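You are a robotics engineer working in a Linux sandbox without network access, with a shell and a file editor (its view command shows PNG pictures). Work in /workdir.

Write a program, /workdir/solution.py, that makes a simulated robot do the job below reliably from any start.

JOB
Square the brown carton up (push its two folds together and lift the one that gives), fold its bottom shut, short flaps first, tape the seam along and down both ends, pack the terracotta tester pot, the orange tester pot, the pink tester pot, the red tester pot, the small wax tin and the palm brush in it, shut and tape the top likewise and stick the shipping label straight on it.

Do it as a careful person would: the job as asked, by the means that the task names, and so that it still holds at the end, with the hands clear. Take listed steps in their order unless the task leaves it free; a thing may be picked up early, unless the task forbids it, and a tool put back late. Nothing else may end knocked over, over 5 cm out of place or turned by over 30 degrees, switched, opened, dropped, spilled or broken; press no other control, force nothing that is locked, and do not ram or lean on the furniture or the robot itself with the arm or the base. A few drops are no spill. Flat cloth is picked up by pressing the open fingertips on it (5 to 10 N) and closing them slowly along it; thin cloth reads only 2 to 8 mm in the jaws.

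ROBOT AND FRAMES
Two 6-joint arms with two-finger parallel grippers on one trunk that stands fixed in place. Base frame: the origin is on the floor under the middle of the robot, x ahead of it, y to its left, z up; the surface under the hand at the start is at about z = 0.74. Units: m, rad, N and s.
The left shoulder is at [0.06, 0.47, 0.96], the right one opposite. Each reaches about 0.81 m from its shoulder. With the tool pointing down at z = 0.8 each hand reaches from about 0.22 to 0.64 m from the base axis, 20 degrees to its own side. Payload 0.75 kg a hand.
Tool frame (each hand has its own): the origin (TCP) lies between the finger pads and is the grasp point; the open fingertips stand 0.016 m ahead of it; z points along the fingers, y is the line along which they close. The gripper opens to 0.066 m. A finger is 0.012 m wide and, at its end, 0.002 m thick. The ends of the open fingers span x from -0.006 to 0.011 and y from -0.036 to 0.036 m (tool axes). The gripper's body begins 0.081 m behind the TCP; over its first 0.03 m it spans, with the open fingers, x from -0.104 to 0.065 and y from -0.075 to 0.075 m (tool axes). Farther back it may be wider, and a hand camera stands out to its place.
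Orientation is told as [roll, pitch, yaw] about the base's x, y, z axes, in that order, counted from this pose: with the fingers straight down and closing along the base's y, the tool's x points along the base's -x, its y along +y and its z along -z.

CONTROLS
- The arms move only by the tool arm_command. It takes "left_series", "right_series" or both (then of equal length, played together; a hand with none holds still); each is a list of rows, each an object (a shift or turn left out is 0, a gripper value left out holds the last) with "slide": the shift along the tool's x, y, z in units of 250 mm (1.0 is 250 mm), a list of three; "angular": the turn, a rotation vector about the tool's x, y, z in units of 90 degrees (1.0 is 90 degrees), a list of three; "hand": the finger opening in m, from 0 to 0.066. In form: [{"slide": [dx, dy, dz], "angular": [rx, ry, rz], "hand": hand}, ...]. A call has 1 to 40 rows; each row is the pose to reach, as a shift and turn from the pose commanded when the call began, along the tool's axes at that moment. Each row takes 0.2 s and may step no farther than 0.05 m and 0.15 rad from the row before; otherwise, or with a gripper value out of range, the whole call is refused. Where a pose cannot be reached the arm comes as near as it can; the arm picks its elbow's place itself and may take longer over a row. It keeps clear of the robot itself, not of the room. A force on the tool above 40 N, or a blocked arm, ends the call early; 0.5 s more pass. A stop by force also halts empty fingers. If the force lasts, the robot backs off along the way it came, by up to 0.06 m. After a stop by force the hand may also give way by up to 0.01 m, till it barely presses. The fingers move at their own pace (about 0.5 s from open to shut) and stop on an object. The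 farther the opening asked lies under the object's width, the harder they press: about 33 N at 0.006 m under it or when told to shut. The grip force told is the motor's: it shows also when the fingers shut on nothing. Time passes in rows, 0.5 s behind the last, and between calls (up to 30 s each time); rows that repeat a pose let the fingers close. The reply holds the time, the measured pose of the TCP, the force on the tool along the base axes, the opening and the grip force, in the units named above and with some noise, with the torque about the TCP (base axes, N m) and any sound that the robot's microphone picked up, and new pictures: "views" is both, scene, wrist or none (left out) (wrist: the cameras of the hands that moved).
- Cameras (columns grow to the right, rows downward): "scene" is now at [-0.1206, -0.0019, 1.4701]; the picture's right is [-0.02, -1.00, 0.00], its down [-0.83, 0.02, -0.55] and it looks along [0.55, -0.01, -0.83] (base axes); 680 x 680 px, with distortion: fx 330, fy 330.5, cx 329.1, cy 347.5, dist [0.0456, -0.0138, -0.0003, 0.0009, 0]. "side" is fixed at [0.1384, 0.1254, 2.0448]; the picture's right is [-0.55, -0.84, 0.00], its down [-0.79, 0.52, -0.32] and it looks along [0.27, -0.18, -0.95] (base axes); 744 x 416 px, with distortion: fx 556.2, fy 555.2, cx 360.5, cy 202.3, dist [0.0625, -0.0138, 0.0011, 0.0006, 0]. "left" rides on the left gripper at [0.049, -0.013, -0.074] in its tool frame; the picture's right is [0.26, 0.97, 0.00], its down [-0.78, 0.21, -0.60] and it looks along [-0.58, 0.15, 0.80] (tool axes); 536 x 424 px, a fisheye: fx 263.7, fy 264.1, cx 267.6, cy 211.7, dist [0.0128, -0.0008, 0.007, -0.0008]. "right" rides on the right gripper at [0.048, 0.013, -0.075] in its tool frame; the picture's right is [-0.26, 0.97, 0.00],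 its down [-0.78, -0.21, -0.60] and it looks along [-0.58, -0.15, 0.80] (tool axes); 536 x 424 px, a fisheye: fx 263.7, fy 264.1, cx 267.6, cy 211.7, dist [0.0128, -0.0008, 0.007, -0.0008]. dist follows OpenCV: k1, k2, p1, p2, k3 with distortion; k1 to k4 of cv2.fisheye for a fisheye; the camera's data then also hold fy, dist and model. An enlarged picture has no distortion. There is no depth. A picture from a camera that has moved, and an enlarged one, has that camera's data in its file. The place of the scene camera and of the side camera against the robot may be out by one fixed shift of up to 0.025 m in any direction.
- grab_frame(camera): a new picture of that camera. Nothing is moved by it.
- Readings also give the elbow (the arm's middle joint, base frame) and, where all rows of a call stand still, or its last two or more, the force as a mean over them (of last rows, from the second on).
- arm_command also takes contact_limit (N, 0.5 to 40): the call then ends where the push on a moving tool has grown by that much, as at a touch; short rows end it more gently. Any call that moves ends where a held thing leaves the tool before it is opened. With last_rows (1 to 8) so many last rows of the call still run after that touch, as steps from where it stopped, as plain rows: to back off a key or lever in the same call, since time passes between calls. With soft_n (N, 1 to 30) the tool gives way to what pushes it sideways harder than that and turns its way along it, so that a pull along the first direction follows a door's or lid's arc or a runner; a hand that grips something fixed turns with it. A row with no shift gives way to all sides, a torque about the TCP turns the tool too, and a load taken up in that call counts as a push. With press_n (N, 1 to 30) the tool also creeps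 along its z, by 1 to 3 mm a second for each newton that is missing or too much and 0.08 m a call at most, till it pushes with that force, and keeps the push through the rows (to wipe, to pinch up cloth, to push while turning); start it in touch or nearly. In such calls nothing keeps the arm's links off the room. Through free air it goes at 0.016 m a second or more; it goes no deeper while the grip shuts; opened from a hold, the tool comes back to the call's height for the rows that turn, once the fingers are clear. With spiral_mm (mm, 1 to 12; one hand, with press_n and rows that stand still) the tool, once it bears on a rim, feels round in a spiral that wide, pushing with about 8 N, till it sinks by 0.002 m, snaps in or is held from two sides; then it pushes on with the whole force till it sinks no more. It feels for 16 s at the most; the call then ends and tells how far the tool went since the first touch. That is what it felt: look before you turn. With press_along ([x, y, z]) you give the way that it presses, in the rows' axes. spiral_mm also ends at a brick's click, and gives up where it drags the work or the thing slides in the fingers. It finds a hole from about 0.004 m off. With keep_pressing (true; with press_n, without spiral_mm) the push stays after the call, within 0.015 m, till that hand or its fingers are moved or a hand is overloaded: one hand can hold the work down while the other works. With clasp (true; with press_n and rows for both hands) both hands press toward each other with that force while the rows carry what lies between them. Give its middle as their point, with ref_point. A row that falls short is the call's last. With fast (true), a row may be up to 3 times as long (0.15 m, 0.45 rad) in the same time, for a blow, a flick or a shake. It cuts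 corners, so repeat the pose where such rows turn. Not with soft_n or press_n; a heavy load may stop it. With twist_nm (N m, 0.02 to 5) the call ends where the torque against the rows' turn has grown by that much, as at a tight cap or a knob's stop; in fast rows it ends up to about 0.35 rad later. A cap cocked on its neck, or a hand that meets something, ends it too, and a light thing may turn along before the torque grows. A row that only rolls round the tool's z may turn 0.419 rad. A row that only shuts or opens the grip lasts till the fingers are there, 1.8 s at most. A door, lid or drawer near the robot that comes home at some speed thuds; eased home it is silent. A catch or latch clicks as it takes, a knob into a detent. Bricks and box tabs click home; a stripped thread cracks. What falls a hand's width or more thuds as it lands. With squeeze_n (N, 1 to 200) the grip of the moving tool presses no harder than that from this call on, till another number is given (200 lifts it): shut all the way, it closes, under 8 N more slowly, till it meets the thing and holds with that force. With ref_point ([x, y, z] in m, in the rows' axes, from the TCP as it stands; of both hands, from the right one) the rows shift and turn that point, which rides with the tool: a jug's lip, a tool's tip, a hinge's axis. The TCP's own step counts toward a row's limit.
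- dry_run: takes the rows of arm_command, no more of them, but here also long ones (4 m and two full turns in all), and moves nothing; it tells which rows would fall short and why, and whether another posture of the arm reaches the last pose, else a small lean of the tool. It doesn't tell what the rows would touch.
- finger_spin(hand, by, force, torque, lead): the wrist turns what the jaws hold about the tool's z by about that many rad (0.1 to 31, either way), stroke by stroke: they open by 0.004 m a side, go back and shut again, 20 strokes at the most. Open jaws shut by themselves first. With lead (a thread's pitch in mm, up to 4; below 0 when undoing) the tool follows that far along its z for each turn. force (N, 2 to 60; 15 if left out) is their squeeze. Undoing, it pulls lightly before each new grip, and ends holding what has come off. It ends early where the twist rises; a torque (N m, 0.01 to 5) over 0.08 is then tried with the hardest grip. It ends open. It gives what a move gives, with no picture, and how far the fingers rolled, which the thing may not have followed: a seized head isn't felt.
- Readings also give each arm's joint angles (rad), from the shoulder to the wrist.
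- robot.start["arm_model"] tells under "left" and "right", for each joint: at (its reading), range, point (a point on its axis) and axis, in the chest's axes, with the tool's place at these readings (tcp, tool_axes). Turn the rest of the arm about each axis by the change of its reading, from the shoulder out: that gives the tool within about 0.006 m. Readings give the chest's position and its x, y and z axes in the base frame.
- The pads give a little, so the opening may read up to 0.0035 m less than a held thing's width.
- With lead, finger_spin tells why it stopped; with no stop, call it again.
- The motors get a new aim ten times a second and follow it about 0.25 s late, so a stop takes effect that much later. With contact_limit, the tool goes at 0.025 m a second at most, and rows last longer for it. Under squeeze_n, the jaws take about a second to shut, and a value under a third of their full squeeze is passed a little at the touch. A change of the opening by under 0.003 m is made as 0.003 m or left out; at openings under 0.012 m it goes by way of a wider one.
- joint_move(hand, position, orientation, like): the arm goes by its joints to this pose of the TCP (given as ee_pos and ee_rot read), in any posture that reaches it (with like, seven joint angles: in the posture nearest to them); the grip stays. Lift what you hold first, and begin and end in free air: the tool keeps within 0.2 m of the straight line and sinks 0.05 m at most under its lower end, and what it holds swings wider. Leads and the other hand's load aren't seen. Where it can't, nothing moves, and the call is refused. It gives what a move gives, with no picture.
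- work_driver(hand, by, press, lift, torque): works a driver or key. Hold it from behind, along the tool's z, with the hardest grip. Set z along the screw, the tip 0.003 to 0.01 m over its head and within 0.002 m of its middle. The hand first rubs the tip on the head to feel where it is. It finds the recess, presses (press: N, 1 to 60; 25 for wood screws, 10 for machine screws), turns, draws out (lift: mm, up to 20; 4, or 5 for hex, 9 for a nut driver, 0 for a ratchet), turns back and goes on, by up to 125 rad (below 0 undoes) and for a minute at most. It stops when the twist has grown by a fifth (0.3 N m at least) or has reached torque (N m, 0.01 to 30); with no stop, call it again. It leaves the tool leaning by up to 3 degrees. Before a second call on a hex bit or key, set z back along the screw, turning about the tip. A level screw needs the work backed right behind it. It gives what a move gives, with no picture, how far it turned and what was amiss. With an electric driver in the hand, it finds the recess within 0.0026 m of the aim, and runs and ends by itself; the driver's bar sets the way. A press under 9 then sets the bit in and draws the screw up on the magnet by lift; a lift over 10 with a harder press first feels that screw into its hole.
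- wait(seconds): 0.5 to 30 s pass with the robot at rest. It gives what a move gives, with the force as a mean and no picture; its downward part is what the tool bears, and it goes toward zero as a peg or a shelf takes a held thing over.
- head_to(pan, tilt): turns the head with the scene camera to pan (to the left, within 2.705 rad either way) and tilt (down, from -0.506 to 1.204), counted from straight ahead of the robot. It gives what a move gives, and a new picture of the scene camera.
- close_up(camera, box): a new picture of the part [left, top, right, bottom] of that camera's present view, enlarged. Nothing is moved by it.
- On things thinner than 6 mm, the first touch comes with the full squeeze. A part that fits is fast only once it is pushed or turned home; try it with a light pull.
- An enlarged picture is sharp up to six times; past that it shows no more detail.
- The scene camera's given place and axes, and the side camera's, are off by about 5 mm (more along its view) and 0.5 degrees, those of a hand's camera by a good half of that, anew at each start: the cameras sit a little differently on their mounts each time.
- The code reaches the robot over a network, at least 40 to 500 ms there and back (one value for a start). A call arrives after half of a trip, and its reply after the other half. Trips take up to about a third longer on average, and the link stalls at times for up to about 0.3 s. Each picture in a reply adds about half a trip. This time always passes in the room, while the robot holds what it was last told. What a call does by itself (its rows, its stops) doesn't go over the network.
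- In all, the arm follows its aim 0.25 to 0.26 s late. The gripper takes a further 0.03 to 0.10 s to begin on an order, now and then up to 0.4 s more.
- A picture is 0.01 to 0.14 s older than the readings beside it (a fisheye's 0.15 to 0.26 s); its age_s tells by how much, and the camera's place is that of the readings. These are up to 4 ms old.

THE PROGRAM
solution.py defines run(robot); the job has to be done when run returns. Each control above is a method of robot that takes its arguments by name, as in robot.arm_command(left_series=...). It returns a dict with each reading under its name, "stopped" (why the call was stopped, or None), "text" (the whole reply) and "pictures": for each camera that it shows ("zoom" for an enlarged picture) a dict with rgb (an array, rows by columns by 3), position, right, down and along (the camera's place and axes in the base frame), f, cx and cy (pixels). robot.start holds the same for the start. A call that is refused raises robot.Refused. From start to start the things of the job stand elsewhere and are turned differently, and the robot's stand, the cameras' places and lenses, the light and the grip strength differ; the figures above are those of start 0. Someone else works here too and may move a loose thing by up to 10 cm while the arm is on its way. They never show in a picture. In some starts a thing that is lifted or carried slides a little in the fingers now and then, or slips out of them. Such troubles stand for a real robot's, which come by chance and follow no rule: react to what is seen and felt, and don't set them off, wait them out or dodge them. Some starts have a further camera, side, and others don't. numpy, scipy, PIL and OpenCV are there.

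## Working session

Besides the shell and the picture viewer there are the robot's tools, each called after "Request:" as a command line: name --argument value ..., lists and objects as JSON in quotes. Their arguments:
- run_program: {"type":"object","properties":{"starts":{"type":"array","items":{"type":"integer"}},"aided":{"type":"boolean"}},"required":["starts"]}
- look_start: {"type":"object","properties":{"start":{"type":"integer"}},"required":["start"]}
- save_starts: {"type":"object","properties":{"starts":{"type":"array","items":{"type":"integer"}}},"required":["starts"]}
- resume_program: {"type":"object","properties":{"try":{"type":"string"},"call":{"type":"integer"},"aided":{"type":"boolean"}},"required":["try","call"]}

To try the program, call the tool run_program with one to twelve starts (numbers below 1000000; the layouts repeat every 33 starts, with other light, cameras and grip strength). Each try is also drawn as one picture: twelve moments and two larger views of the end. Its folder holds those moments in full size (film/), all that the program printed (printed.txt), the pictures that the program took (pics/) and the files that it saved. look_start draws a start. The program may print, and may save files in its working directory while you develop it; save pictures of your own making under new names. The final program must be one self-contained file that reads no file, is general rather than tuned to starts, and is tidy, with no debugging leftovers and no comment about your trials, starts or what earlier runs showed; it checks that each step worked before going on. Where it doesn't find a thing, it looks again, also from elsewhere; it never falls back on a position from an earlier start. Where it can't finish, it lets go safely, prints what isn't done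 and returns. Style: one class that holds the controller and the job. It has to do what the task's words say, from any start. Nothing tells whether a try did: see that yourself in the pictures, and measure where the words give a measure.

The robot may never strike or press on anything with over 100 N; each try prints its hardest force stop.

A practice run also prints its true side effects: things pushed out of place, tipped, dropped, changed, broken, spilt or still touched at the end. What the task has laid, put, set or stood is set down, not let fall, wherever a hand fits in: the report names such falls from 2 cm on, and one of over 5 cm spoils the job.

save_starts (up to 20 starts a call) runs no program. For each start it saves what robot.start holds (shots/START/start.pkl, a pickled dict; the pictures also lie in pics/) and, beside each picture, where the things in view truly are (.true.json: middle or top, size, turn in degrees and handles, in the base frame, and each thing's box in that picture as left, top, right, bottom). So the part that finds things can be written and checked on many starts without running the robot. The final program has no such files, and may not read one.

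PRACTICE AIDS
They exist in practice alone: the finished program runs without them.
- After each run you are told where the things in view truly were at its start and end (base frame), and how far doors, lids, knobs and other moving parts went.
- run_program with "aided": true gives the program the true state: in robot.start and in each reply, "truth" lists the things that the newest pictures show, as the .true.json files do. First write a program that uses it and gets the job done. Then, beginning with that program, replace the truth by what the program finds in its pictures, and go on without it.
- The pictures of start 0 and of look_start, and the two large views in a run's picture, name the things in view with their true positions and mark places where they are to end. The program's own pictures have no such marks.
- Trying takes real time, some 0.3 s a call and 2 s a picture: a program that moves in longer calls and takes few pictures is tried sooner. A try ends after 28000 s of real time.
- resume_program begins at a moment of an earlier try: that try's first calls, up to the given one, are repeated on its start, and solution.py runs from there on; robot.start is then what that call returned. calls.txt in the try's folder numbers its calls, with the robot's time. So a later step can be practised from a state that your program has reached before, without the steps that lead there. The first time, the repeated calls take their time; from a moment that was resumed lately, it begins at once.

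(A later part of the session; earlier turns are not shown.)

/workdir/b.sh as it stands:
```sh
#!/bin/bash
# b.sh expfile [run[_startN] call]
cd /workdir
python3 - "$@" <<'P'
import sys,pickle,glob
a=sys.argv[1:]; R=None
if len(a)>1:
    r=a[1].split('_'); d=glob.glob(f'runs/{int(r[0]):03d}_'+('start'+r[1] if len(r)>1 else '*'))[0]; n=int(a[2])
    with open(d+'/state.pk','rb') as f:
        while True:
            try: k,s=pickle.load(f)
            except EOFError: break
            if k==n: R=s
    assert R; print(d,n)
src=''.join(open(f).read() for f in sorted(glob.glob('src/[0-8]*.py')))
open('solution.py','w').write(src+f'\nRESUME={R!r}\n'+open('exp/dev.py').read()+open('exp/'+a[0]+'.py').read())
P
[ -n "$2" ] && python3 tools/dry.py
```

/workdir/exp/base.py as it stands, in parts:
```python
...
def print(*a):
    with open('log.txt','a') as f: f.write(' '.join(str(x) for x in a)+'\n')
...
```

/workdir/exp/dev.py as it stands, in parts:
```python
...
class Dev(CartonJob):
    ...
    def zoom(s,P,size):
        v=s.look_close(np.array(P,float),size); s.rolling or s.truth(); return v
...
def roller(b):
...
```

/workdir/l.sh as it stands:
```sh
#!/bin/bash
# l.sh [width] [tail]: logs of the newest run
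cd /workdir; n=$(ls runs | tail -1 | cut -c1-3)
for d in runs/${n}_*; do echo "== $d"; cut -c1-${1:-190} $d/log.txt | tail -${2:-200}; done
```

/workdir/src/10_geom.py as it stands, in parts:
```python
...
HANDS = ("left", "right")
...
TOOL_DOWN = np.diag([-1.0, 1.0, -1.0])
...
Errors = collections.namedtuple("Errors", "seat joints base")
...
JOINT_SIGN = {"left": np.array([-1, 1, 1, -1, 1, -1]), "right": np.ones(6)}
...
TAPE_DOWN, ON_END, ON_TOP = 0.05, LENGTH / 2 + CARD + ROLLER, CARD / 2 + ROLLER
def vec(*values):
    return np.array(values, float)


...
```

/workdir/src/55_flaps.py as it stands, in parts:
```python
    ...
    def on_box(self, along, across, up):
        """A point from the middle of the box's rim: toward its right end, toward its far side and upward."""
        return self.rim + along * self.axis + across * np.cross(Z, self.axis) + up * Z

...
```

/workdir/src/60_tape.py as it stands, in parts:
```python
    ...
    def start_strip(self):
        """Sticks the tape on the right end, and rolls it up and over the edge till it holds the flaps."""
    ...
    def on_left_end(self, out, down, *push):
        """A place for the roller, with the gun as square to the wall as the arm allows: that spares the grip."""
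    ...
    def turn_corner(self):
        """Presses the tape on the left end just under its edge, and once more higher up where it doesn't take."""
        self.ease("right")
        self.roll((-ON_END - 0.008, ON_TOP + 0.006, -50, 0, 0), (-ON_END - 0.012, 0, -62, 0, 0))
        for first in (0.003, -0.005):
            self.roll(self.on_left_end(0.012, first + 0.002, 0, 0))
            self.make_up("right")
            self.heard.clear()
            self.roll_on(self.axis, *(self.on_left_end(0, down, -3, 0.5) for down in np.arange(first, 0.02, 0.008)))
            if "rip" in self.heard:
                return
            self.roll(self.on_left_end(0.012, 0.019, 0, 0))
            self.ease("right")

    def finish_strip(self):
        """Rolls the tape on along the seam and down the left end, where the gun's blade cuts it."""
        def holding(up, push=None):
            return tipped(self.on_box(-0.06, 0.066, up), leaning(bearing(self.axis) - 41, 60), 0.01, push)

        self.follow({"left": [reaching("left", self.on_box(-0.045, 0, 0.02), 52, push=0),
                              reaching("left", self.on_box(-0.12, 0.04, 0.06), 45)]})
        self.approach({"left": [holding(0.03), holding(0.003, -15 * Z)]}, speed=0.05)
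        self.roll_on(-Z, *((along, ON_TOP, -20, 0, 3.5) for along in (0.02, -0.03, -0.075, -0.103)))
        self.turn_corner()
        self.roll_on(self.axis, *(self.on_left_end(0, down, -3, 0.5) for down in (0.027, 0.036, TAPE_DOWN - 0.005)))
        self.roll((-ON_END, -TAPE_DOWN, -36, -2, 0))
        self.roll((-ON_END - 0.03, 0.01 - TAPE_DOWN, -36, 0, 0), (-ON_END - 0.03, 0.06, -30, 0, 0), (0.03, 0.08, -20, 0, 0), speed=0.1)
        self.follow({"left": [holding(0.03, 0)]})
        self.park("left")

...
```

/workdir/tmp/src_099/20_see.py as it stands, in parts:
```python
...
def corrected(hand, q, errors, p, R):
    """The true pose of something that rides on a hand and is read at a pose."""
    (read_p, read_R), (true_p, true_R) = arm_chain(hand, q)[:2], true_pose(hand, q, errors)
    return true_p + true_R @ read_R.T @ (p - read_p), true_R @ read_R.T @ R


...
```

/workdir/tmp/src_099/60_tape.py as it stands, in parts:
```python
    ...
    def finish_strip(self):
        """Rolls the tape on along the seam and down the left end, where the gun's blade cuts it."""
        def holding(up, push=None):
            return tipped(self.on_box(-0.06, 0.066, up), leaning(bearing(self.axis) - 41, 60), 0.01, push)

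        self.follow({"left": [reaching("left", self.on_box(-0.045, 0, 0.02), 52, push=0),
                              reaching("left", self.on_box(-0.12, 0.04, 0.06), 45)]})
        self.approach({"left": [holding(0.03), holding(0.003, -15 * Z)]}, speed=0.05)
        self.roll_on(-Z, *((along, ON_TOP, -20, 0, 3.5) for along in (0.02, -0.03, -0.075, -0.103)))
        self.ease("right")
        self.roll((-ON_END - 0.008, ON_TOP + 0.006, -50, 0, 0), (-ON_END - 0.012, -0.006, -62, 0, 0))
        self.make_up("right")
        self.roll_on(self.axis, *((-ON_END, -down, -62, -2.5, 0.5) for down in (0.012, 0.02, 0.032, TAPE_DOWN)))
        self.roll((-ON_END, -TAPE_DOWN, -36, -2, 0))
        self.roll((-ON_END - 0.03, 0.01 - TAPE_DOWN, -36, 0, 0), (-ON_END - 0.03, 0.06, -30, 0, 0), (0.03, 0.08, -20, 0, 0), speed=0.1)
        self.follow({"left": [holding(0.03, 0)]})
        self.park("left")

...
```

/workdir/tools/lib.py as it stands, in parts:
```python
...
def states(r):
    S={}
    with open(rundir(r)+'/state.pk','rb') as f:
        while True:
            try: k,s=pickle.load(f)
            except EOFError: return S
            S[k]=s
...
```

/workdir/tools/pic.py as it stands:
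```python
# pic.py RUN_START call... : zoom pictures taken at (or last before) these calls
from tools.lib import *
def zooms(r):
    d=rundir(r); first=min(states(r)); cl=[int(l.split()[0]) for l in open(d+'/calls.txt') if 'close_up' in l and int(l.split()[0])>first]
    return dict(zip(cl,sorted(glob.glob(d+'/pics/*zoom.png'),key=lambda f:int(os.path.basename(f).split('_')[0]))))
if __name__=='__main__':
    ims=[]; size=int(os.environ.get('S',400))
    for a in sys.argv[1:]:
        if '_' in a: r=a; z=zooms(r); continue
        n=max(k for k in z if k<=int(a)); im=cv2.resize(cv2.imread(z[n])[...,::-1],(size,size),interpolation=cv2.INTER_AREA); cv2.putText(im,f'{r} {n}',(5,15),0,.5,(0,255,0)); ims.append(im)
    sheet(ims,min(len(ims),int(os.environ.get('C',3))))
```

```bash
cd /workdir && ./l.sh 130 20 | grep -v leans; cat src/50_square.py
```

```text
== runs/133_start1
#775 t=1492 real=0 > finish_strip
  #785 [-137   -3   -7] true [-136   -5   -4] ax [-1  0] lean -63 rot [ 1 -1  1] F [13 -7 -3] box 0 o21.8
  #787 [-137   -2  -13] true [-135   -5   -8] ax [-1  0] lean -75 rot [ 1 -1  1] F [15 -9  0] box 0 o21.8
  #789 [-139   -1   -3] true [-137   -3    3] ax [-1 -1] lean -75 rot [ 1 -1  1] F [ 1 -1 -7] box 0 o21.8
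  #791 [-125    0   -1] true [-122   -2    3] ax [-1  0] lean -77 rot [ 1 -1  1] F [-18   8  -7] box 0 o21.8 rip
  #793 [-122    2    0] true [-121    0    6] ax [-1 -1] lean -78 rot [2 0 1] F [-6  0  4] box 0 o21.8
  #795 [-124    1   -6] true [-121   -2    4] ax [-1 -1] lean -80 rot [ 1 -1  3] F [-9  2  6] box 0 o22.4
  #797 [-127    0  -17] true [-119   -3    6] ax [ 0 -1] lean -83 rot [ 1 -1  7] F [-19   7  -1] box 0 o23.5
  #799 [-129    3  -23] true [-120   -3    5] ax [0 1] lean -83 rot [-1 -1  8] F [-17   7   1] box 0 o24.1
  #801 [-132    4  -31] true [-120   -8    6] ax [0 5] lean -83 rot [-5 -3 11] F [-19   8   3] box 0 o25.2
  #803 [-159   11  -25] true [-118  -14    7] ax [7 7] lean -52 rot [-9 -7 14] F [-19   2  16] box 0 o26.6
  #805 [25 -7 62] true [  6 -22  58] ax [-4  3] lean -15 rot [ 2 -3 -5] F [-4  7 -2] box 0 o23.0 snap
  @810 brown carton [0.466, -0.148, 0.792] y-60.0 t90 | red tape gun [0.393, -0.215, 1.051] y-74.0 t87 | Bt=90 Bw=92 Ft=90 Lt=90 L
end #810 t=1550 real=77

    # ------------------------------------------------------------------ squaring the carton up

    def tip_of(self, hand):
        p, R = self.pose(hand)
        return p + R @ TIP

    def flat_way(self, place):
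        """The ground that the flat carton sweeps on its way to a place, with that where the box is worked on, as blocks."""
        way = [self.flat + t * vec(*(place - self.flat)[:2], wrap(place[2] - self.flat[2])) for t in np.linspace(0.15, 1, 7)]
        return [block(at, 1.0, 0, ((LENGTH + WIDTH) / 2, HEIGHT / 2 + FLAP), heading(at[2])) for at in way]

    def rate_place(self, place):
        """What speaks against squaring the carton at a place, and the things that are in the way of it."""
        left, right, corner = fold_holds(place)
        paths = {"left": [left(-0.012, 0.1), left(-0.012, 0), left(SHOVE, 0.01, 50)],
                 "right": [right(0.392, 0.1), right(0.39, 0), corner(55, 0), corner(95, 0, slid=SHOVE), corner(133, 0, slid=SHOVE, tilt=0)]}
        reach = min(best_margin(hand, [path]) for hand, path in paths.items())
        if reach < 0.05:
            return np.inf, []
        lowest = [left(-0.012, 0), left(0.03, 0.009, 30), left(0.06, 0.009, 38), right(0.39, 0)]
        hands = np.concatenate([hand_points(*waypoint[:2], 0.04) for waypoint in lowest])
        way = self.flat_way(place)
        outlines = np.concatenate([outline(ground) for ground in way])
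        room = min(clearance(np.r_[hands, outlines], self.fixtures()), max(outline(way[0])[:, 0].max(), 0.6) + 0.01 - outlines[:, 0].max())
        names = [name for name, spot in self.things.items() if clearance(hands, [self.thing_ground(name)]) < 0.016
                 or clearance(level_of(spot, TABLE)[None], way + WORK_GROUND) < THINGS[name].width / 2 + 0.025]
        return len(names) + abs(place[2] + 72) / 15 + 5 * max(0.2 - reach, 0) + 400 * max(0.01 - room, 0) + 20 * max(0.35 - left(0, 0)[0][0], 0), names

    def make_room(self):
        """Chooses where to square the carton, takes the things out of the way and drags it there."""
        def can_stand_up(place):
            centre = level_of(place, TABLE + WIDTH / 2) + 0.03 * heading(place[2])
            return best_margin("right", standing_up(centre, heading(place[2] + 4), TABLE + HEIGHT / 2 + FLAP)) > 0.1

        self.find_flat()
        self.find_things()
        places = [vec(*(vec(x, y, 0) + (LENGTH + WIDTH) / 2 * heading(yaw))[:2], yaw)
                  for x in np.arange(0.32, 0.41, 0.02) for y in np.arange(-0.1, 0.07, 0.015) for yaw in (-66, -73, -80)]
        places.sort(key=lambda place: self.rate_place(place)[0] + np.linalg.norm((place - self.flat)[:2]))
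        place = next(filter(can_stand_up, places))
        zones = [(*ground[:3], 0.055, 1.0) for ground in self.flat_way(place) + WORK_GROUND]
        zones += [block(place - 0.235 * heading(place[2]), 1.0, 0.095), block(place + 0.22 * heading(place[2]), 1.0, 0.11),
                  block(self.gun - 0.04 * heading(self.gun[2]), 1.0, 0.11)]
        for name in sorted(self.rate_place(place)[1], key=lambda name: self.things[name][1]):
            spots = self.free_spots(name, zones)
            self.shift_thing(name, sorted(spots, key=lambda spot: np.linalg.norm(spot[:2] - self.things[name][:2])))
        self.move_flat(place)

    def move_flat(self, place):
        """Drags and turns the flat carton by turns, so that it keeps to the straight way."""
        start, angle, behind = self.flat, max(abs(wrap(place[2] - self.flat[2])), 1), 1
        for _ in range(30):
            self.find_flat()
            left = wrap(place[2] - self.flat[2])
            behind = np.clip((abs(left) - 16) / angle, 0, behind)
            shift = level_of(place + behind * (start - place) - self.flat, 0)
            if np.linalg.norm(shift) > (0.03 if abs(left) > 4 else 0.008) and abs(left) < behind * angle + 18:
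                self.drag_flat(shift * min(0.055 / np.linalg.norm(shift), 1))
            elif abs(left) > 4:
                self.turn_flat(np.clip(left, -16, 16))
            else:
                return
            self.park("right", over=self.hurdles())
        raise RuntimeError("the flat carton didn't follow the hand")

    def drag_flat(self, shift):
        """The right fingertips press on the flat carton's middle and slide it."""
        def right(t, up, push=None):
            return tipped(level_of(self.flat, TABLE + FLAT_TOP + up) + t * shift, TOOL_DOWN, 0.01, push)

        self.approach({"right": [right(0, 0.1), right(0, 0.01)]}, 0.01, self.hurdles())
        self.follow({"right": [right(0, 0, -6 * Z), right(0, 0, 2.5 * unit(shift) - 6 * Z), right(1, 0), right(1, 0),
                               right(1, 0, -6 * Z), right(1, 0.01, 0), right(1, 0.06)]}, speed=0.05)

    def turn_flat(self, angle):
        """The right fingertips push the flat carton's edge near one end, so that it turns about a point near the other."""
        def pushes(end, tilt):
            side, axes = -end * np.sign(angle), turn(Z, self.flat[2])
            pivot = level_of(self.flat, TABLE) - end * 0.09 * axes[:, 0]
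            return [reaching("right", pivot + turn(Z, t * angle * (1 if end > 0 else 0.55)) @ axes @ vec(end * 0.23, side * (HEIGHT / 2 + FLAP + gap), up), tilt, 0.0)
                    for t, gap, up in ((0, 0.022, 0.1), (0, 0.02, 0.002), (0, 0.004, 0.002), (0.5, 0.004, 0.002),
                                       (1, 0.004, 0.002), (1, 0.015, 0.003), (1, 0.018, 0.06))]

        def rating(path):
            points = np.concatenate([hand_points(*waypoint[:2], 0.0) for waypoint in path[1:5]])
            room = clearance(points, [PLATFORM] + self.hurdles())
            return min(self.posture_for("right", path)[0], 5 * room, 0.63 - path[1][0][0], 0.1)

        path = max((pushes(end, tilt) for tilt in (5, 20, 35) for end in (1, -1)), key=rating)
        self.approach({"right": path[:2]}, 0.0, self.hurdles(), speed=0.1)
        self.follow({"right": path[2:]}, speed=0.05)

    def open_carton(self, poke):
        """Pushes the folds together, lifts the raised one and shoves the carton along till its walls stand."""
        left, right, corner = fold_holds(self.flat)
        self.swing({"left": [left(-0.012, 0.1), left(-0.01, 0), left(SHOVE, 0, 50)],
                    "right": [right(0.392, 0.1), right(0.38, 0), right(0.33, 0.16), right(0.22, 0.12)]}, 0.03)
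        self.check_flat()
        self.follow({"left": [left(-0.012, 0.02), left(-0.01, 0.003)], "right": [right(0.39, 0.02), right(0.388, 0.004)]}, speed=0.08)
        self.follow({"left": [left(-0.01, 0.001, push=-3 * Z)], "right": [right(0.388, 0.001, push=-3 * Z)]}, speed=0.03)
        floor = self.tip_of("left")[2] - TABLE
        level = self.tip_of("right")[2] - TABLE - abs(self.pose("right")[1][2, 1]) * 0.015 + poke
        corner = fold_holds(self.flat, level)[2]
        self.follow({"left": [left(-0.01, floor, push=0), left(-0.004, floor)],
                     "right": [right(0.388, level, push=0), right(0.381, level)]}, speed=0.03)
        self.follow({"left": [left(0.004, floor)], "right": [corner(2, 0.042)]}, speed=0.04)
        self.follow({"right": [corner(9, 0.042), corner(16, 0.03), corner(24, 0.018), corner(35, 0.008), corner(45, 0.006)]}, speed=0.04)
        if (self.tip_of("right") - self.tip_of("left")) @ heading(self.flat[2]) > 0.353:
            self.follow({"right": [corner(angle, -0.004) for angle in (35, 20, 2)] + [right(0.395, level), right(0.395, 0.1)]}, speed=0.04)
            raise RuntimeError("the folds didn't give")
        self.rim, self.axis = level_of(self.flat + 0.03 * heading(self.flat[2]), TABLE), heading(self.flat[2])
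        self.follow({"left": [left(slid - 0.002, floor + rise, tilt) for slid, rise, tilt in
                              ((0.004, 0, 20), (0, 0.009, 22), (0.03, 0.009, 30), (0.06, 0.009, 38), (0.09, 0.009, 46), (SHOVE, 0.009, 50))],
                     "right": [corner(angle, 0.004, down, slid) for angle, down, slid in
                               ((55, 0.002, 0), (56, 0.002, 0), (66, 0.004, 0.03), (76, 0.006, 0.06), (86, 0.006, 0.09), (95, 0.006, SHOVE))]},
                    speed=0.05)
        self.bend_walls(level)

    def reopen_carton(self):
        """Takes a carton that has sprung half shut between its folds again."""
        self.flat = np.r_[(self.rim + (WIDTH / 2 * (1 - sin(self.skew)) - SHOVE) * self.axis)[:2], bearing(self.axis)]
        left, _, corner = fold_holds(self.flat)
        raising = [corner(angle, 0.004, 0.005, SHOVE) for angle in np.linspace(90 - self.skew, 95, 6)]
        self.approach({"left": [left(SHOVE - 0.04, 0.1, 45), left(SHOVE - 0.025, 0.01, 50), left(SHOVE - 0.002, 0.01, 50)],
                       "right": [corner(90 - self.skew, -0.02, down, SHOVE) for down in (-0.06, 0.005)] + raising[:1]},
                      0.03, self.box_ground(0), speed=0.06)
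        self.follow({"right": raising[1:]}, speed=0.05)
        self.bend_walls(0.009)

    def bend_walls(self, level):
        """The right fingertips take the raised walls over from the left ones and hold them past square, so that they stay."""
        def on_top(angle, push, up=0.0):
            return corner(angle, 0, -0.003 - up, SHOVE, push=-push * Z, tilt=-3)

        left, _, corner = fold_holds(self.flat, level)
        self.follow({"right": [corner(100, 0.004, 0.006, SHOVE, push=-6 * Z), on_top(100, 9), on_top(103, 13)]})
        self.follow({"left": [left(SHOVE - 0.04, 0.02, 50), left(SHOVE - 0.06, 0.08, 45), left(SHOVE - 0.16, 0.2, 20)]})
        if self.held_back("right")[2] < -0.015:
            raise RuntimeError("the carton sprang back")
        self.follow({"right": [on_top(110, 9), on_top(120, 5), on_top(127, 3), on_top(133, 2.5)]}, speed=0.05)
        self.call("wait", seconds=30)
        self.follow({"right": [on_top(125, 0), on_top(115, 0), on_top(105, 0, 0.004), on_top(100, 0, 0.06)]}, speed=0.05)
        self.park()

    # ------------------------------------------------------------------ turning the carton

    def lay_down(self):
        """Clasps the box between level fingertips, off its middle so that its weight helps, and lays it on its far side."""
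        def clasp(side, at, axis, angle, gap=0.0, push=CLASP, tilt=88):
            R = turn(axis, angle) @ leaning(bearing(-side * axis), tilt)
            spot = at + turn(axis, angle) @ (0.008 * Z - 0.057 * np.cross(Z, axis))
            return tipped(spot + side * axis * (LENGTH / 2 + CARD + gap), R, 0.024, -side * axis * push)

        def midway(t):
            at = centre + t * (to_centre - centre)
            return vec(at[0], at[1], TABLE + 0.18), unit(self.axis + t * (to_axis - self.axis)), -75 * t

        centre, to_centre, to_axis = self.on_box(0, 0, -HEIGHT / 2), level_of(ON_SIDE, TABLE + WIDTH / 2 + CARD), heading(ON_SIDE[2])
        stages = [(0.15, [(centre + 0.1 * Z, self.axis, 0, 0.04, 0, 70), (centre, self.axis, 0, 0.02, 0)]),
                  (0.04, [(centre, self.axis, 0, 0, 0), (centre, self.axis, 0)]),
                  (0.08, [*(midway(t) for t in np.linspace(0, 1, 7)), (to_centre + 0.03 * Z, to_axis, -75)]),
                  (0.04, [(to_centre, to_axis, -85)]),
                  (0.04, [(to_centre, to_axis, -90, 0, 0), (to_centre, to_axis, -90, 0.025, 0)]),
                  (0.15, [(to_centre + 0.1 * Z, to_axis, -90, 0.04, 0)])]
        paths = {hand: [clasp(side, *step) for _, stage in stages for step in stage] for hand, side in zip(HANDS, (-1, 1))}
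        self.swing(paths, 0.024)
        for speed, stage in stages:
            self.follow({hand: [path.pop(0) for _ in stage] for hand, path in paths.items()}, speed=speed, spin=0.4)
        self.rim, self.axis = to_centre, to_axis

    def stand_up(self, shape):
        """Pinches the upper wall of the lying carton from its near end, or that of the standing one, and stands it in the work place."""
        centre = self.rim - (not shape.lying) * HEIGHT / 2 * Z
        path = self.best_of("right", standing_up(centre, self.axis, TABLE + HEIGHT / 2 + (FLAP if shape.lower == 0 else 0.002), shape.lying))
        self.swing({"right": path}, 0.04)
        self.follow({"right": path[:2]})
        self.follow({"right": path[2:4]}, speed=0.08)
        self.grip("right", 0.0)
        self.follow({"right": path[4:12]}, speed=0.1)
        self.follow({"right": path[12:13]}, speed=0.03)
        self.grip("right", 0.03)
        self.follow({"right": path[13:]}, speed=0.1)
        self.rim, self.axis = level_of(WORK, TABLE), heading(WORK[2])
```

```bash
cd /workdir && cat > tmp/e.py <<'E'
from tools.ed import *
sub('src/60_tape.py','(-ON_END - 0.012, 0, -62, 0, 0))','(-ON_END - 0.012, -0.006, -62, 0, 0))',
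'for first in (0.003, -0.005):','for first in (0.015, 0.008):',
'self.on_left_end(0.012, first + 0.002, 0, 0)','self.on_left_end(0.012, first - 0.003, 0, 0)',
'self.on_left_end(0, down, -3, 0.5) for down in np.arange(first, 0.02, 0.008)','self.on_left_end(0, down, -2.5, 0.5) for down in np.arange(first, 0.03, 0.007)',
'self.on_left_end(0.012, 0.019, 0, 0)','self.on_left_end(0.012, 0.029, 0, 0)',
'self.on_left_end(0, down, -3, 0.5) for down in (0.027, 0.036, TAPE_DOWN - 0.005)','self.on_left_end(0, down, -2.5, 0.5) for down in (0.037, TAPE_DOWN - 0.003)')
E
./py tmp/e.py; ./b.sh e90 128_4 775; sed -n '/^#775/,$p' runs/128_start4/log.txt | cut -c1-190 | head -60
```

```text
runs/128_start4 775
DRY t=46 ok
#775 t=1466 real=1343 > finish_strip
  leans [-76, -75, -73, -70, -67]
   #790 heard ['snap', 'rip', 'snap']
#794 t=1514 real=1406 > let_go right
#798 t=1525 real=1416 > put_gun_back
  taped 0.0 -0.1134
  #826 box [ 0.396 -0.189  0.843] -58.3 q 86/16 83/16 87/0 90/0 92/3 skew 2.0 (50, 60) 90 False err -2 -3 0 0.2 n2
  @826 brown carton [0.467, -0.144, 0.792] y-58.0 t90 | red tape gun [0.553, -0.523, 0.769] y8.0 t0 | Bt=90 Bw=91 Rt=90 Rw=89
#831 t=1592 real=1464 > hold_seam
  #839 box [ 0.397 -0.189  0.843] -57.9 q 89/0 skew 0.8 (90, 90) 90 False err -1 -2 0 0.7 n4
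  @839 brown carton [0.467, -0.144, 0.792] y-58.0 t90 | Bt=90 Bw=91 Ft=90 Lb=90 Lt=90 Lw=89 Rt=90
#839 t=1612 real=1492 > take_gun
  #842 gun [ 0.513 -0.545  7.565] 
  #847 confirm [ 2 -3] q 0.66 err [-1 -3]
   #851 ['stopped in row 9 (right hand): the held thing left the tool; the commanded pose is now the measured one']
#851 !! take_gun: stopped in row 9 (right hand): the held thing left the tool; the commanded pose is now the measured one
#851 t=1632 real=1523 > let_go right
#855 t=1639 real=1530 > take_gun
  #858 gun [ 0.515 -0.55   8.26 ] 
  #863 confirm [ 2 -2] q 0.65 err [-1 -4]
#868 t=1660 real=1550 > start_strip
  hold q 0.83 38.4 [ 1 -6 -2]
  #873 [168  12   2] true [167  14   7] ax [-3 -2] lean 52 rot [0 0 0] F [10  6 -8] box 1 o21.8
#887 t=1697 real=1603 > finish_strip
  leans [-76, -75, -73, -71, -67]
   #903 heard ['rip', 'snap']
#906 t=1743 real=1671 > let_go right
#910 t=1754 real=1681 > put_gun_back
  taped 0.77 top
  taped 0.62 -0.1134
  #938 box [ 0.364 -0.137  0.843] -60.6 q 80/17 88/17 88/0 90/0 91/2 skew 1.6 (50, 60) 90 False err -1 -2 0 0.0 n2
  @938 brown carton [0.437, -0.094, 0.792] y-60.0 t90 | red tape gun [0.552, -0.522, 0.769] y8.0 t0 | Bt=90 Bw=91 Rt=90 Rw=89
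#943 t=1823 real=1733 > hold_seam
  #951 box [ 0.365 -0.136  0.843] -60.5 q 89/2 skew -0.4 (90, 90) 90 False err -1 -1 0 0.1 n4
  @951 brown carton [0.437, -0.094, 0.792] y-60.0 t90 | Bt=90 Bw=91 Ft=90 Lb=90 Lt=90 Lw=89 Rt=90
#951 t=1843 real=1763 > take_gun
  #954 gun [ 0.512 -0.544  7.873] 
  #959 confirm [ 2 -2] q 0.65 err [-1 -4]
#964 t=1864 real=1800 > start_strip
  hold q 0.86 39.0 [ 1 -7 -2]
  #969 [171  15   2] true [169  14   7] ax [-3 -2] lean 52 rot [ 0 -1  0] F [ 8  6 -9] box 1 o21.8
#983 t=1906 real=1875 > finish_strip
#991 !! finish_strip: the right hand can't reach [0.228 0.115 0.955]
#991 t=1926 real=1906 > let_go left
#995 t=1936 real=1923 > let_go right
   #997 heard ['snap']
#999 t=1949 real=1936 > put_gun_back
  taped 0.0 -0.1134
#1022 t=1996 real=1972 > let_go left
#1026 t=2000 real=1974 > let_go right
end #1030 t=2004 real=1976
```

Request:
resume_program --try "128_start4" --call 775 --aided true

```text
start 4: the program ran to its end; ended at 1530 s after 47 calls; force stops 0; side effects: kit gun is still touched; picture: runs/134_start4/film.png
truly, at the start (base frame, m): terracotta tester pot middle [0.456, 0.105, 0.766], turned -129.0 degrees; brown carton inside top [0.481, -0.133, 0.823], turned -130.0 degrees; orange tester pot middle [0.364, 0.097, 0.766], turned 123.0 degrees; pink tester pot middle [0.471, 0.18, 0.766], turned 92.0 degrees; red tester pot middle [0.384, 0.18, 0.766], turned 179.0 degrees; small wax tin middle [0.573, 0.18, 0.754], turned 83.0 degrees; palm brush middle [0.558, 0.081, 0.771], turned -86.0 degrees; shipping label middle [0.672, 0.127, 0.815], turned -72.0 degrees; brown carton back bottom flap middle [0.343, -0.226, 0.751], turned to 0.0 degrees (shut 90.0, open 0.0); brown carton right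 bottom flap middle [0.327, -0.252, 0.745], turned to -0.0 degrees (shut 90.0, open 0.0); brown carton front bottom flap middle [0.445, -0.103, 0.742], turned to 0.0 degrees (shut 90.0, open 0.0); brown carton left bottom flap middle [0.467, -0.082, 0.748], turned to 0.0 degrees (shut 90.0, open 0.0); brown carton back wall middle [0.414, -0.285, 0.751], turned to 178.0 degrees (shut 90.0, open 0.0); brown carton left wall middle [0.535, -0.138, 0.748], turned to 2.0 degrees (shut 90.0, open 0.0); brown carton back top flap middle [0.484, -0.343, 0.751], turned to 0.0 degrees (shut 90.0, open 0.0); brown carton front top flap middle [0.586, -0.22, 0.742], turned to 0.0 degrees (shut 90.0, open 0.0)
truly, at the end (base frame, m): brown carton middle [0.467, -0.144, 0.792], turned -58.0 degrees; palm brush middle [0.33, -0.16, 0.778], turned 29.0 degrees; shipping label middle [0.672, 0.127, 0.815], turned -72.0 degrees; red tape gun middle [0.414, -0.212, 1.069], turned -63.0 degrees; brown carton front top flap middle [0.433, -0.166, 0.843], turned to 90.3 degrees (shut 90.0, open 0.0); brown carton back top flap middle [0.364, -0.212, 0.843], turned to 90.2 degrees (shut 90.0, open 0.0); brown carton left top flap middle [0.362, -0.128, 0.839], turned to 90.0 degrees (shut 90.0, open 0.0); brown carton right top flap middle [0.435, -0.25, 0.839], turned to 90.0 degrees (shut 90.0, open 0.0); brown carton back wall middle [0.33, -0.233, 0.792], turned to 91.3 degrees (shut 90.0, open 0.0); brown carton left wall middle [0.34, -0.094, 0.792], turned to 88.7 degrees (shut 90.0, open 0.0); brown carton right wall middle [0.457, -0.284, 0.792], turned to 88.7 degrees (shut 90.0, open 0.0); brown carton front bottom flap middle [0.433, -0.166, 0.742], turned to 90.0 degrees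 (shut 90.0, open 0.0)
truly, parts that move: brown carton back bottom flap turns from 90 (shut) to 0 (open) degrees: 0 at the start, 0 to 0 on the way, 0 at the end; brown carton right bottom flap turns from 90 (shut) to 0 (open) degrees: -0 at the start, -0 to -0 on the way, -0 at the end; brown carton front bottom flap turns from 90 (shut) to 0 (open) degrees: 0 at the start, 0 to 90 on the way, 90 at the end; brown carton left bottom flap turns from 90 (shut) to 0 (open) degrees: 0 at the start, 0 to 0 on the way, 0 at the end; brown carton back wall turns from 90 (shut) to 0 (open) degrees: 178 at the start, 91.3 to 178 on the way, 91.3 at the end; brown carton left wall turns from 90 (shut) to 0 (open) degrees: 2 at the start, 2 to 88.7 on the way, 88.7 at the end; brown carton back top flap turns from 90 (shut) to 0 (open) degrees: 0 at the start, 0 to 90.3 on the way, 90.2 at the end; brown carton front top flap turns from 90 (shut) to 0 (open) degrees: 0 at the start, 0 to 90.3 on the way, 90.3 at the end
```

```bash
cd /workdir && ./l.sh 130 20 | grep -v leans; cat tools/lib.py | head -40; cat > tmp/t.py <<'E'
from tools.lib import *
S=states('128_4')
for n in range(872,904):
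    d=S[n] if isinstance(S[n],dict) else pickle.loads(S[n]); L=d['now']; A=np.array([d['axis'],np.cross(Z,d['axis']),Z])
    o=[]
    for h in HANDS:
        e=Errors(*d['errors'][h]); q=np.delete(L[h+'_joint angles'],2)*JOINT_SIGN[h]
        p,R=corrected(h,q,e,vec(*L[h+'_ee_pos']),Rotation.from_euler('xyz',L[h+'_ee_rot']).as_matrix()@TOOL_DOWN)
        c=d['contact'][h]; ap,aR=d['aim'][h]
        o+=[np.round(1000*A@(p+R@c-d['rim'])).astype(int),np.round(1000*A@(p+R@c-ap-aR@c)).astype(int),np.round(A@L[h+'_force']).astype(int)]
    print(n,*o,*d['heard'][-2:])
E
./py tmp/t.py
```

```text
== runs/134_start4
  #785 [-137   -3  -13] true [-142   -8  -20] ax [0 1] lean -62 rot [0 0 0] F [13 -7 -3] box 2 o21.8
  #787 [-137   -2  -14] true [-140   -7  -22] ax [-1  0] lean -76 rot [0 0 0] F [15 -9  3] box 2 o21.8
  #789 [-139    0  -14] true [-141   -3  -21] ax [0 0] lean -76 rot [0 0 0] F [16 -9  2] box 2 o21.8
  #791 [-121   -1  -19] true [-124   -5  -26] ax [-1  1] lean -75 rot [0 0 0] F [-15   8  -5] box 2 o21.8
  #793 [-121   -2  -26] true [-123   -7  -33] ax [-1  1] lean -73 rot [0 0 0] F [-18   8  -7] box 2 o21.8
  #795 [-120   -1  -31] true [-124   -6  -38] ax [-1  1] lean -71 rot [0 0 0] F [-17   7  -9] box 2 o21.8
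  #797 [-131    2  -29] true [-134   -3  -35] ax [0 1] lean -71 rot [0 0 0] F [13 -8 -2] box 2 o21.8
  #799 [-136   -2  -13] true [-141   -6  -22] ax [0 1] lean -75 rot [ 0  0 -1] F [15 -9 -1] box 2 o21.8
  #801 [-137    0   -6] true [-141   -6  -15] ax [0 1] lean -76 rot [ 0 -1  0] F [  1   0 -10] box 2 o21.8
  #803 [-120    1  -11] true [-124   -3  -18] ax [-1  1] lean -76 rot [0 0 0] F [-18   8  -9] box 2 o21.8 rip
  #805 [-120   -1  -15] true [-124   -6  -22] ax [0 1] lean -75 rot [0 0 0] F [-19   7  -9] box 2 o21.8 rip
  #807 [-120   -2  -23] true [-125   -6  -32] ax [-1  1] lean -72 rot [ 0  0 -1] F [-17   7  -9] box 2 o21.8
  #809 [-120   -1  -28] true [-124   -5  -35] ax [0 1] lean -71 rot [0 0 0] F [-18   7  -9] box 2 o21.8
  #811 [-120   -1  -36] true [-123   -5  -44] ax [-1  1] lean -69 rot [0 0 0] F [-17   8  -8] box 2 o21.8
  #813 [-120    1  -47] true [-124   -3  -54] ax [0 1] lean -67 rot [0 0 0] F [-17   6  -9] box 2 o21.8
  #815 [-116    3  -43] true [-125   -1  -49] ax [1 1] lean -36 rot [-1  0 -1] F [-13   7  -8] box 2 o22.1 snap rip snap
  #817 [36  2 84] true [29 -2 77] ax [1 2] lean -19 rot [-1 -1 -1] F [-5  8 -2] box 2 o21.8
  @822 brown carton [0.467, -0.144, 0.792] y-58.0 t90 | red tape gun [0.414, -0.212, 1.069] y-63.0 t88 | Bt=90 Bw=91 Fb=90 Ft=90 L
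end #822 t=1530 real=96
import glob,json,pickle,sys,os,time
for f in sorted(glob.glob('/workdir/src/[0-8]*.py')): pass
exec(''.join(open(f).read() for f in sorted(glob.glob('/workdir/src/[0-8]*.py'))))
np.set_printoptions(precision=3,suppress=True,linewidth=170)
def plain(pic):
    v=dict(pic); v['p']=np.array(pic['position'],float); u,_,w=np.linalg.svd(np.array([pic['right'],pic['down'],pic['along']],float).T); v['R']=u@w; return v
def loadview(path):
    path=path.replace('.png',''); d=json.load(open(path+'.json')); d['rgb']=cv2.imread(path+'.png')[...,::-1].copy(); return plain(d)
def truth(s):
    T={}
    for f in sorted(glob.glob(f'/workdir/shots/{s}/pics/*.true.json')):
        for t in json.load(open(f))['things']: T[t['name'].replace('brown carton ','')]=t
    return T
def rundir(r):
    r=str(r).split('_'); return glob.glob(f'/workdir/runs/{int(r[0]):03d}_'+('start'+r[1] if len(r)>1 else '*'))[0]
def states(r):
    S={}
    with open(rundir(r)+'/state.pk','rb') as f:
        while True:
            try: k,s=pickle.load(f)
            except EOFError: return S
            S[k]=s
def errs(d): return {c:Errors(*t) for c,t in d['errors'].items()} if 'errors' in d else {c:Errors(d['mounts'][c],d['offsets'].get(c),np.zeros(3)) for c in CAMERAS}
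def runview(r,name,st,table=None):
    v=loadview(glob.glob(rundir(r)+f'/pics/*{name}*.png')[0]); v['camera']='scene'; v['q']=None
    set_place(v,errs(st)); v['table']=table if table is not None else table_colour(v); return v
def overlay(v,parts,mid,size,px=500,hidden=()):
    top=top_view(v,mid,size,size/px,hidden); im=np.nan_to_num(sample(v['rgb'].astype(np.float32),project(v,top['grid'])))
    im=(255*(im/255)**.75*np.where(top['known'],1,.6)[...,None]).astype(np.uint8)
    for c,m in painted(top,parts).items():
        e=(m-cv2.erode(m,np.ones((3,3))))>0; im[e]=(0,255,255) if c!='any' else (0,255,0)
    return np.ascontiguousarray(im[:px,:px][::-1,::-1])
def sheet(ims,cols=3,out='/workdir/tmp/m.png'):
    ims=list(ims)
    while len(ims)%cols: ims.append(ims[0]*0)
    cv2.imwrite(out,np.vstack([np.hstack(ims[i:i+cols]) for i in range(0,len(ims),cols)])[...,::-1])
def runtruth(r):
    T={}
    with open(rundir(r)+'/truth.pk','rb') as f:
        while True:Traceback (most recent call last):
  File "/workdir/tmp/t.py", line 4, in <module>
    d=S[n] if isinstance(S[n],dict) else pickle.loads(S[n]); L=d['now']; A=np.array([d['axis'],np.cross(Z,d['axis']),Z])
                                                               ~^^^^^^^
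KeyError: 'now'
```

```bash
cd /workdir && cat > exp/e91.py <<'E'
def script(b):
    b.rolling=True; b.watch=(b.on_box(0,0,.0),.5)
    b.start_strip(); b.finish_strip(); b.watch=None; b.rolling=False
    b.zoom(b.rim,.36)
E
./b.sh e91 128_4 868
```

```text
runs/128_start4 868
DRY t=78 ok
```

Request:
resume_program --try "128_start4" --call 868 --aided true

```text
start 4: the program ran to its end; ended at 1672 s after 6 calls; force stops 0; side effects: kit carton back top is still touched; kit carton front top is still touched; picture: runs/135_start4/film.png
truly, at the start (base frame, m): terracotta tester pot middle [0.456, 0.105, 0.766], turned -129.0 degrees; brown carton inside top [0.481, -0.133, 0.823], turned -130.0 degrees; orange tester pot middle [0.364, 0.097, 0.766], turned 123.0 degrees; pink tester pot middle [0.471, 0.18, 0.766], turned 92.0 degrees; red tester pot middle [0.384, 0.18, 0.766], turned 179.0 degrees; small wax tin middle [0.573, 0.18, 0.754], turned 83.0 degrees; palm brush middle [0.558, 0.081, 0.771], turned -86.0 degrees; shipping label middle [0.672, 0.127, 0.815], turned -72.0 degrees; brown carton back bottom flap middle [0.343, -0.226, 0.751], turned to 0.0 degrees (shut 90.0, open 0.0); brown carton right bottom flap middle [0.327, -0.252, 0.745], turned to -0.0 degrees (shut 90.0, open 0.0); brown carton front bottom flap middle [0.445, -0.103, 0.742], turned to 0.0 degrees (shut 90.0, open 0.0); brown carton left bottom flap middle [0.467, -0.082, 0.748], turned to 0.0 degrees (shut 90.0, open 0.0); brown carton back wall middle [0.414, -0.285, 0.751], turned to 178.0 degrees (shut 90.0, open 0.0); brown carton left wall middle [0.535, -0.138, 0.748], turned to 2.0 degrees (shut 90.0, open 0.0); brown carton back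 top flap middle [0.484, -0.343, 0.751], turned to 0.0 degrees (shut 90.0, open 0.0); brown carton front top flap middle [0.586, -0.22, 0.742], turned to 0.0 degrees (shut 90.0, open 0.0)
truly, at the end (base frame, m): brown carton middle [0.467, -0.144, 0.792], turned -58.0 degrees; shipping label middle [0.672, 0.127, 0.815], turned -72.0 degrees; brown carton left top flap middle [0.362, -0.128, 0.839], turned to 90.0 degrees (shut 90.0, open 0.0); brown carton front top flap middle [0.433, -0.165, 0.843], turned to 90.3 degrees (shut 90.0, open 0.0); brown carton back top flap middle [0.364, -0.212, 0.843], turned to 90.3 degrees (shut 90.0, open 0.0); brown carton left wall middle [0.34, -0.093, 0.792], turned to 88.7 degrees (shut 90.0, open 0.0); brown carton back wall middle [0.33, -0.233, 0.792], turned to 91.3 degrees (shut 90.0, open 0.0); brown carton right top flap middle [0.435, -0.25, 0.839], turned to 90.0 degrees (shut 90.0, open 0.0); brown carton front bottom flap middle [0.433, -0.165, 0.742], turned to 90.0 degrees (shut 90.0, open 0.0); brown carton right wall middle [0.457, -0.284, 0.792], turned to 88.7 degrees (shut 90.0, open 0.0); red tape gun middle [0.417, -0.564, 0.767], turned 92.0 degrees; carton leaflet middle [0.845, -0.238, 0.873], turned -89.0 degrees; spindle middle [0.415, -0.765, 0.808], turned -90.0 degrees; cracked spindle middle [0.57, -0.853, 0.818], turned -90.0 degrees; spindle middle [0.415, -0.825, 0.808], turned -90.0 degrees; label feeder middle [0.696, 0.135, 0.777], turned -72.0 degrees
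truly, parts that move: brown carton back bottom flap turns from 90 (shut) to 0 (open) degrees: 0 at the start, 0 to 0 on the way, 0 at the end; brown carton right bottom flap turns from 90 (shut) to 0 (open) degrees: -0 at the start, -0 to -0 on the way, -0 at the end; brown carton front bottom flap turns from 90 (shut) to 0 (open) degrees: 0 at the start, 0 to 90 on the way, 90 at the end; brown carton left bottom flap turns from 90 (shut) to 0 (open) degrees: 0 at the start, 0 to 0 on the way, 0 at the end; brown carton back wall turns from 90 (shut) to 0 (open) degrees: 178 at the start, 91.3 to 178 on the way, 91.3 at the end; brown carton left wall turns from 90 (shut) to 0 (open) degrees: 2 at the start, 2 to 88.7 on the way, 88.7 at the end; brown carton back top flap turns from 90 (shut) to 0 (open) degrees: 0 at the start, 0 to 90.3 on the way, 90.3 at the end; brown carton front top flap turns from 90 (shut) to 0 (open) degrees: 0 at the start, 0 to 90.3 on the way, 90.3 at the end
```

```bash
cd /workdir && ./l.sh 130 40 | grep -v leans | sed 's/ax .* lean/lean/'
```

```text
== runs/135_start4
#868 t=1660 real=0 > start_strip
  #873 [171   2  16] true [ 181 -155  -65] lean 94 rot [-73  53 -10] F [ 8  6 -3] box 1 o0.0
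  hold q 0.00 40.0 [  7 -22  -6]
  #874 [171   2  16] true [ 181 -155  -65] lean 94 rot [-73  53 -10] F [ 8  6 -3] box 1 o0.0
#874 !! start_strip: the tape gun isn't in the hand as it should be
line 2065, in run line 2123, in script line 1608, in start_strip line 2031, in measure_gun line 1562, in measure_gun RuntimeError:
end #874 t=1671 real=16
```

```bash
cd /workdir && cat > exp/e91.py <<'E'
def script(b):
    b.rolling=True; b.watch=(b.on_box(0,0,.0),.5); b.zoom(*b.watch); roller(b)
    b.finish_strip(); b.watch=None; b.rolling=False
    b.zoom(b.rim,.36)
E
./b.sh e91 128_4 887
```

```text
runs/128_start4 887
DRY #889: hands 27 mm apart [('left', [-113, -21, -100]), ('right', [19, -58, -59])]
DRY t=45 ok
```

Request:
resume_program --try "128_start4" --call 887 --aided true

```text
start 4: the program ran to its end; ended at 1763 s after 56 calls; force stops 0; side effects: none; picture: runs/136_start4/film.png
truly, at the start (base frame, m): terracotta tester pot middle [0.456, 0.105, 0.766], turned -129.0 degrees; brown carton inside top [0.481, -0.133, 0.823], turned -130.0 degrees; orange tester pot middle [0.364, 0.097, 0.766], turned 123.0 degrees; pink tester pot middle [0.471, 0.18, 0.766], turned 92.0 degrees; red tester pot middle [0.384, 0.18, 0.766], turned 179.0 degrees; small wax tin middle [0.573, 0.18, 0.754], turned 83.0 degrees; palm brush middle [0.558, 0.081, 0.771], turned -86.0 degrees; shipping label middle [0.672, 0.127, 0.815], turned -72.0 degrees; brown carton back bottom flap middle [0.343, -0.226, 0.751], turned to 0.0 degrees (shut 90.0, open 0.0); brown carton right bottom flap middle [0.327, -0.252, 0.745], turned to -0.0 degrees (shut 90.0, open 0.0); brown carton front bottom flap middle [0.445, -0.103, 0.742], turned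 to 0.0 degrees (shut 90.0, open 0.0); brown carton left bottom flap middle [0.467, -0.082, 0.748], turned to 0.0 degrees (shut 90.0, open 0.0); brown carton back wall middle [0.414, -0.285, 0.751], turned to 178.0 degrees (shut 90.0, open 0.0); brown carton left wall middle [0.535, -0.138, 0.748], turned to 2.0 degrees (shut 90.0, open 0.0); brown carton back top flap middle [0.484, -0.343, 0.751], turned to 0.0 degrees (shut 90.0, open 0.0); brown carton front top flap middle [0.586, -0.22, 0.742], turned to 0.0 degrees (shut 90.0, open 0.0)
truly, at the end (base frame, m): brown carton middle [0.468, -0.144, 0.792], turned -58.0 degrees; palm brush middle [0.331, -0.16, 0.778], turned 29.0 degrees; shipping label middle [0.672, 0.127, 0.815], turned -72.0 degrees; brown carton front top flap middle [0.433, -0.166, 0.843], turned to 90.3 degrees (shut 90.0, open 0.0); brown carton back top flap middle [0.365, -0.212, 0.843], turned to 90.2 degrees (shut 90.0, open 0.0); brown carton left top flap middle [0.362, -0.128, 0.839], turned to 90.0 degrees (shut 90.0, open 0.0); brown carton right top flap middle [0.435, -0.25, 0.839], turned to 90.0 degrees (shut 90.0, open 0.0); brown carton back wall middle [0.33, -0.233, 0.792], turned to 91.3 degrees (shut 90.0, open 0.0); brown carton left wall middle [0.34, -0.094, 0.792], turned to 88.7 degrees (shut 90.0, open 0.0); brown carton right wall middle [0.457, -0.284, 0.792], turned to 88.7 degrees (shut 90.0, open 0.0)
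truly, parts that move: brown carton back bottom flap turns from 90 (shut) to 0 (open) degrees: 0 at the start, 0 to 0 on the way, 0 at the end; brown carton right bottom flap turns from 90 (shut) to 0 (open) degrees: -0 at the start, -0 to -0 on the way, -0 at the end; brown carton front bottom flap turns from 90 (shut) to 0 (open) degrees: 0 at the start, 0 to 0 on the way, 0 at the end; brown carton left bottom flap turns from 90 (shut) to 0 (open) degrees: 0 at the start, 0 to 0 on the way, 0 at the end; brown carton back wall turns from 90 (shut) to 0 (open) degrees: 178 at the start, 91.3 to 178 on the way, 91.3 at the end; brown carton left wall turns from 90 (shut) to 0 (open) degrees: 2 at the start, 2 to 88.7 on the way, 88.7 at the end; brown carton back top flap turns from 90 (shut) to 0 (open) degrees: 0 at the start, 0 to 90.3 on the way, 90.2 at the end; brown carton front top flap turns from 90 (shut) to 0 (open) degrees: 0 at the start, 0 to 90.3 on the way, 90.3 at the end
```

```bash
cd /workdir && ./l.sh 130 40 | grep -v leans | sed 's/ax .* lean/lean/'; S=300 C=4 ./py tools/pic.py 136_4 888 890 895 897 899 901 903 907
```

```text
== runs/136_start4
  #888 [62  3  3] true [ 181 -155  -65] lean 94 rot [-33  93 -64] F [ 3 -6 -1] box 1 o0.0
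#888 t=1697 real=1 > finish_strip
  #896 [13  3  2]  F [ 3 -6 -2] box 1 o0.0
  #898 [-33   1   1]  F [ 5 -6 -1] box 1 o0.0
  #900 [-75  -2   0]  F [ 5 -6 -1] box 1 o0.0
  #902 [-104   -2    0]  F [ 5 -5 -1] box 1 o0.0
  #904 [-137    0   -5]  F [11 -5  2] box 1 o0.0
  #906 [-137    0  -11]  F [14 -6  3] box 1 o0.0
  #908 [-138    0  -12]  F [14 -8  3] box 1 o0.0
  #910 [-116    0  -16]  F [-13   7  -5] box 1 o0.0
  #912 [-107    0  -23]  F [-13   7  -5] box 1 o0.0
  #914 [-107    0  -28]  F [-11   7  -4] box 1 o0.0
  #916 [-130   -1  -28]  F [12 -7  3] box 1 o0.0
  #918 [-138    0   -5]  F [14 -7  2] box 1 o0.0
  #920 [-138    0   -5]  F [-8  5 -2] box 1 o0.0
  #922 [-112    1   -8]  F [-13   8  -4] box 1 o0.0
  #924 [-107   -2  -17]  F [-12   7  -5] box 1 o0.0
  #926 [-106    0  -23]  F [-11   7  -5] box 1 o0.0
  #928 [-106   -1  -28]  F [-12   5  -4] box 1 o0.0
  #930 [-129    1  -28]  F [11 -7  3] box 1 o0.0
  #932 [-116   -1  -37]  F [-13   7  -4] box 1 o0.0
  #934 [-105    0  -47]  F [-11   7  -4] box 1 o0.0
  #936 [-102    7  -44]  F [-8  6 -3] box 1 o0.0
  #938 [40  2 82]  F [-3  8  2] box 1 o0.0
  @943 brown carton [0.468, -0.144, 0.792] y-58.0 t90 | Bt=90 Bw=91 Ft=90 Lt=90 Lw=89 Rt=90 Rw=89
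end #943 t=1763 real=75
```

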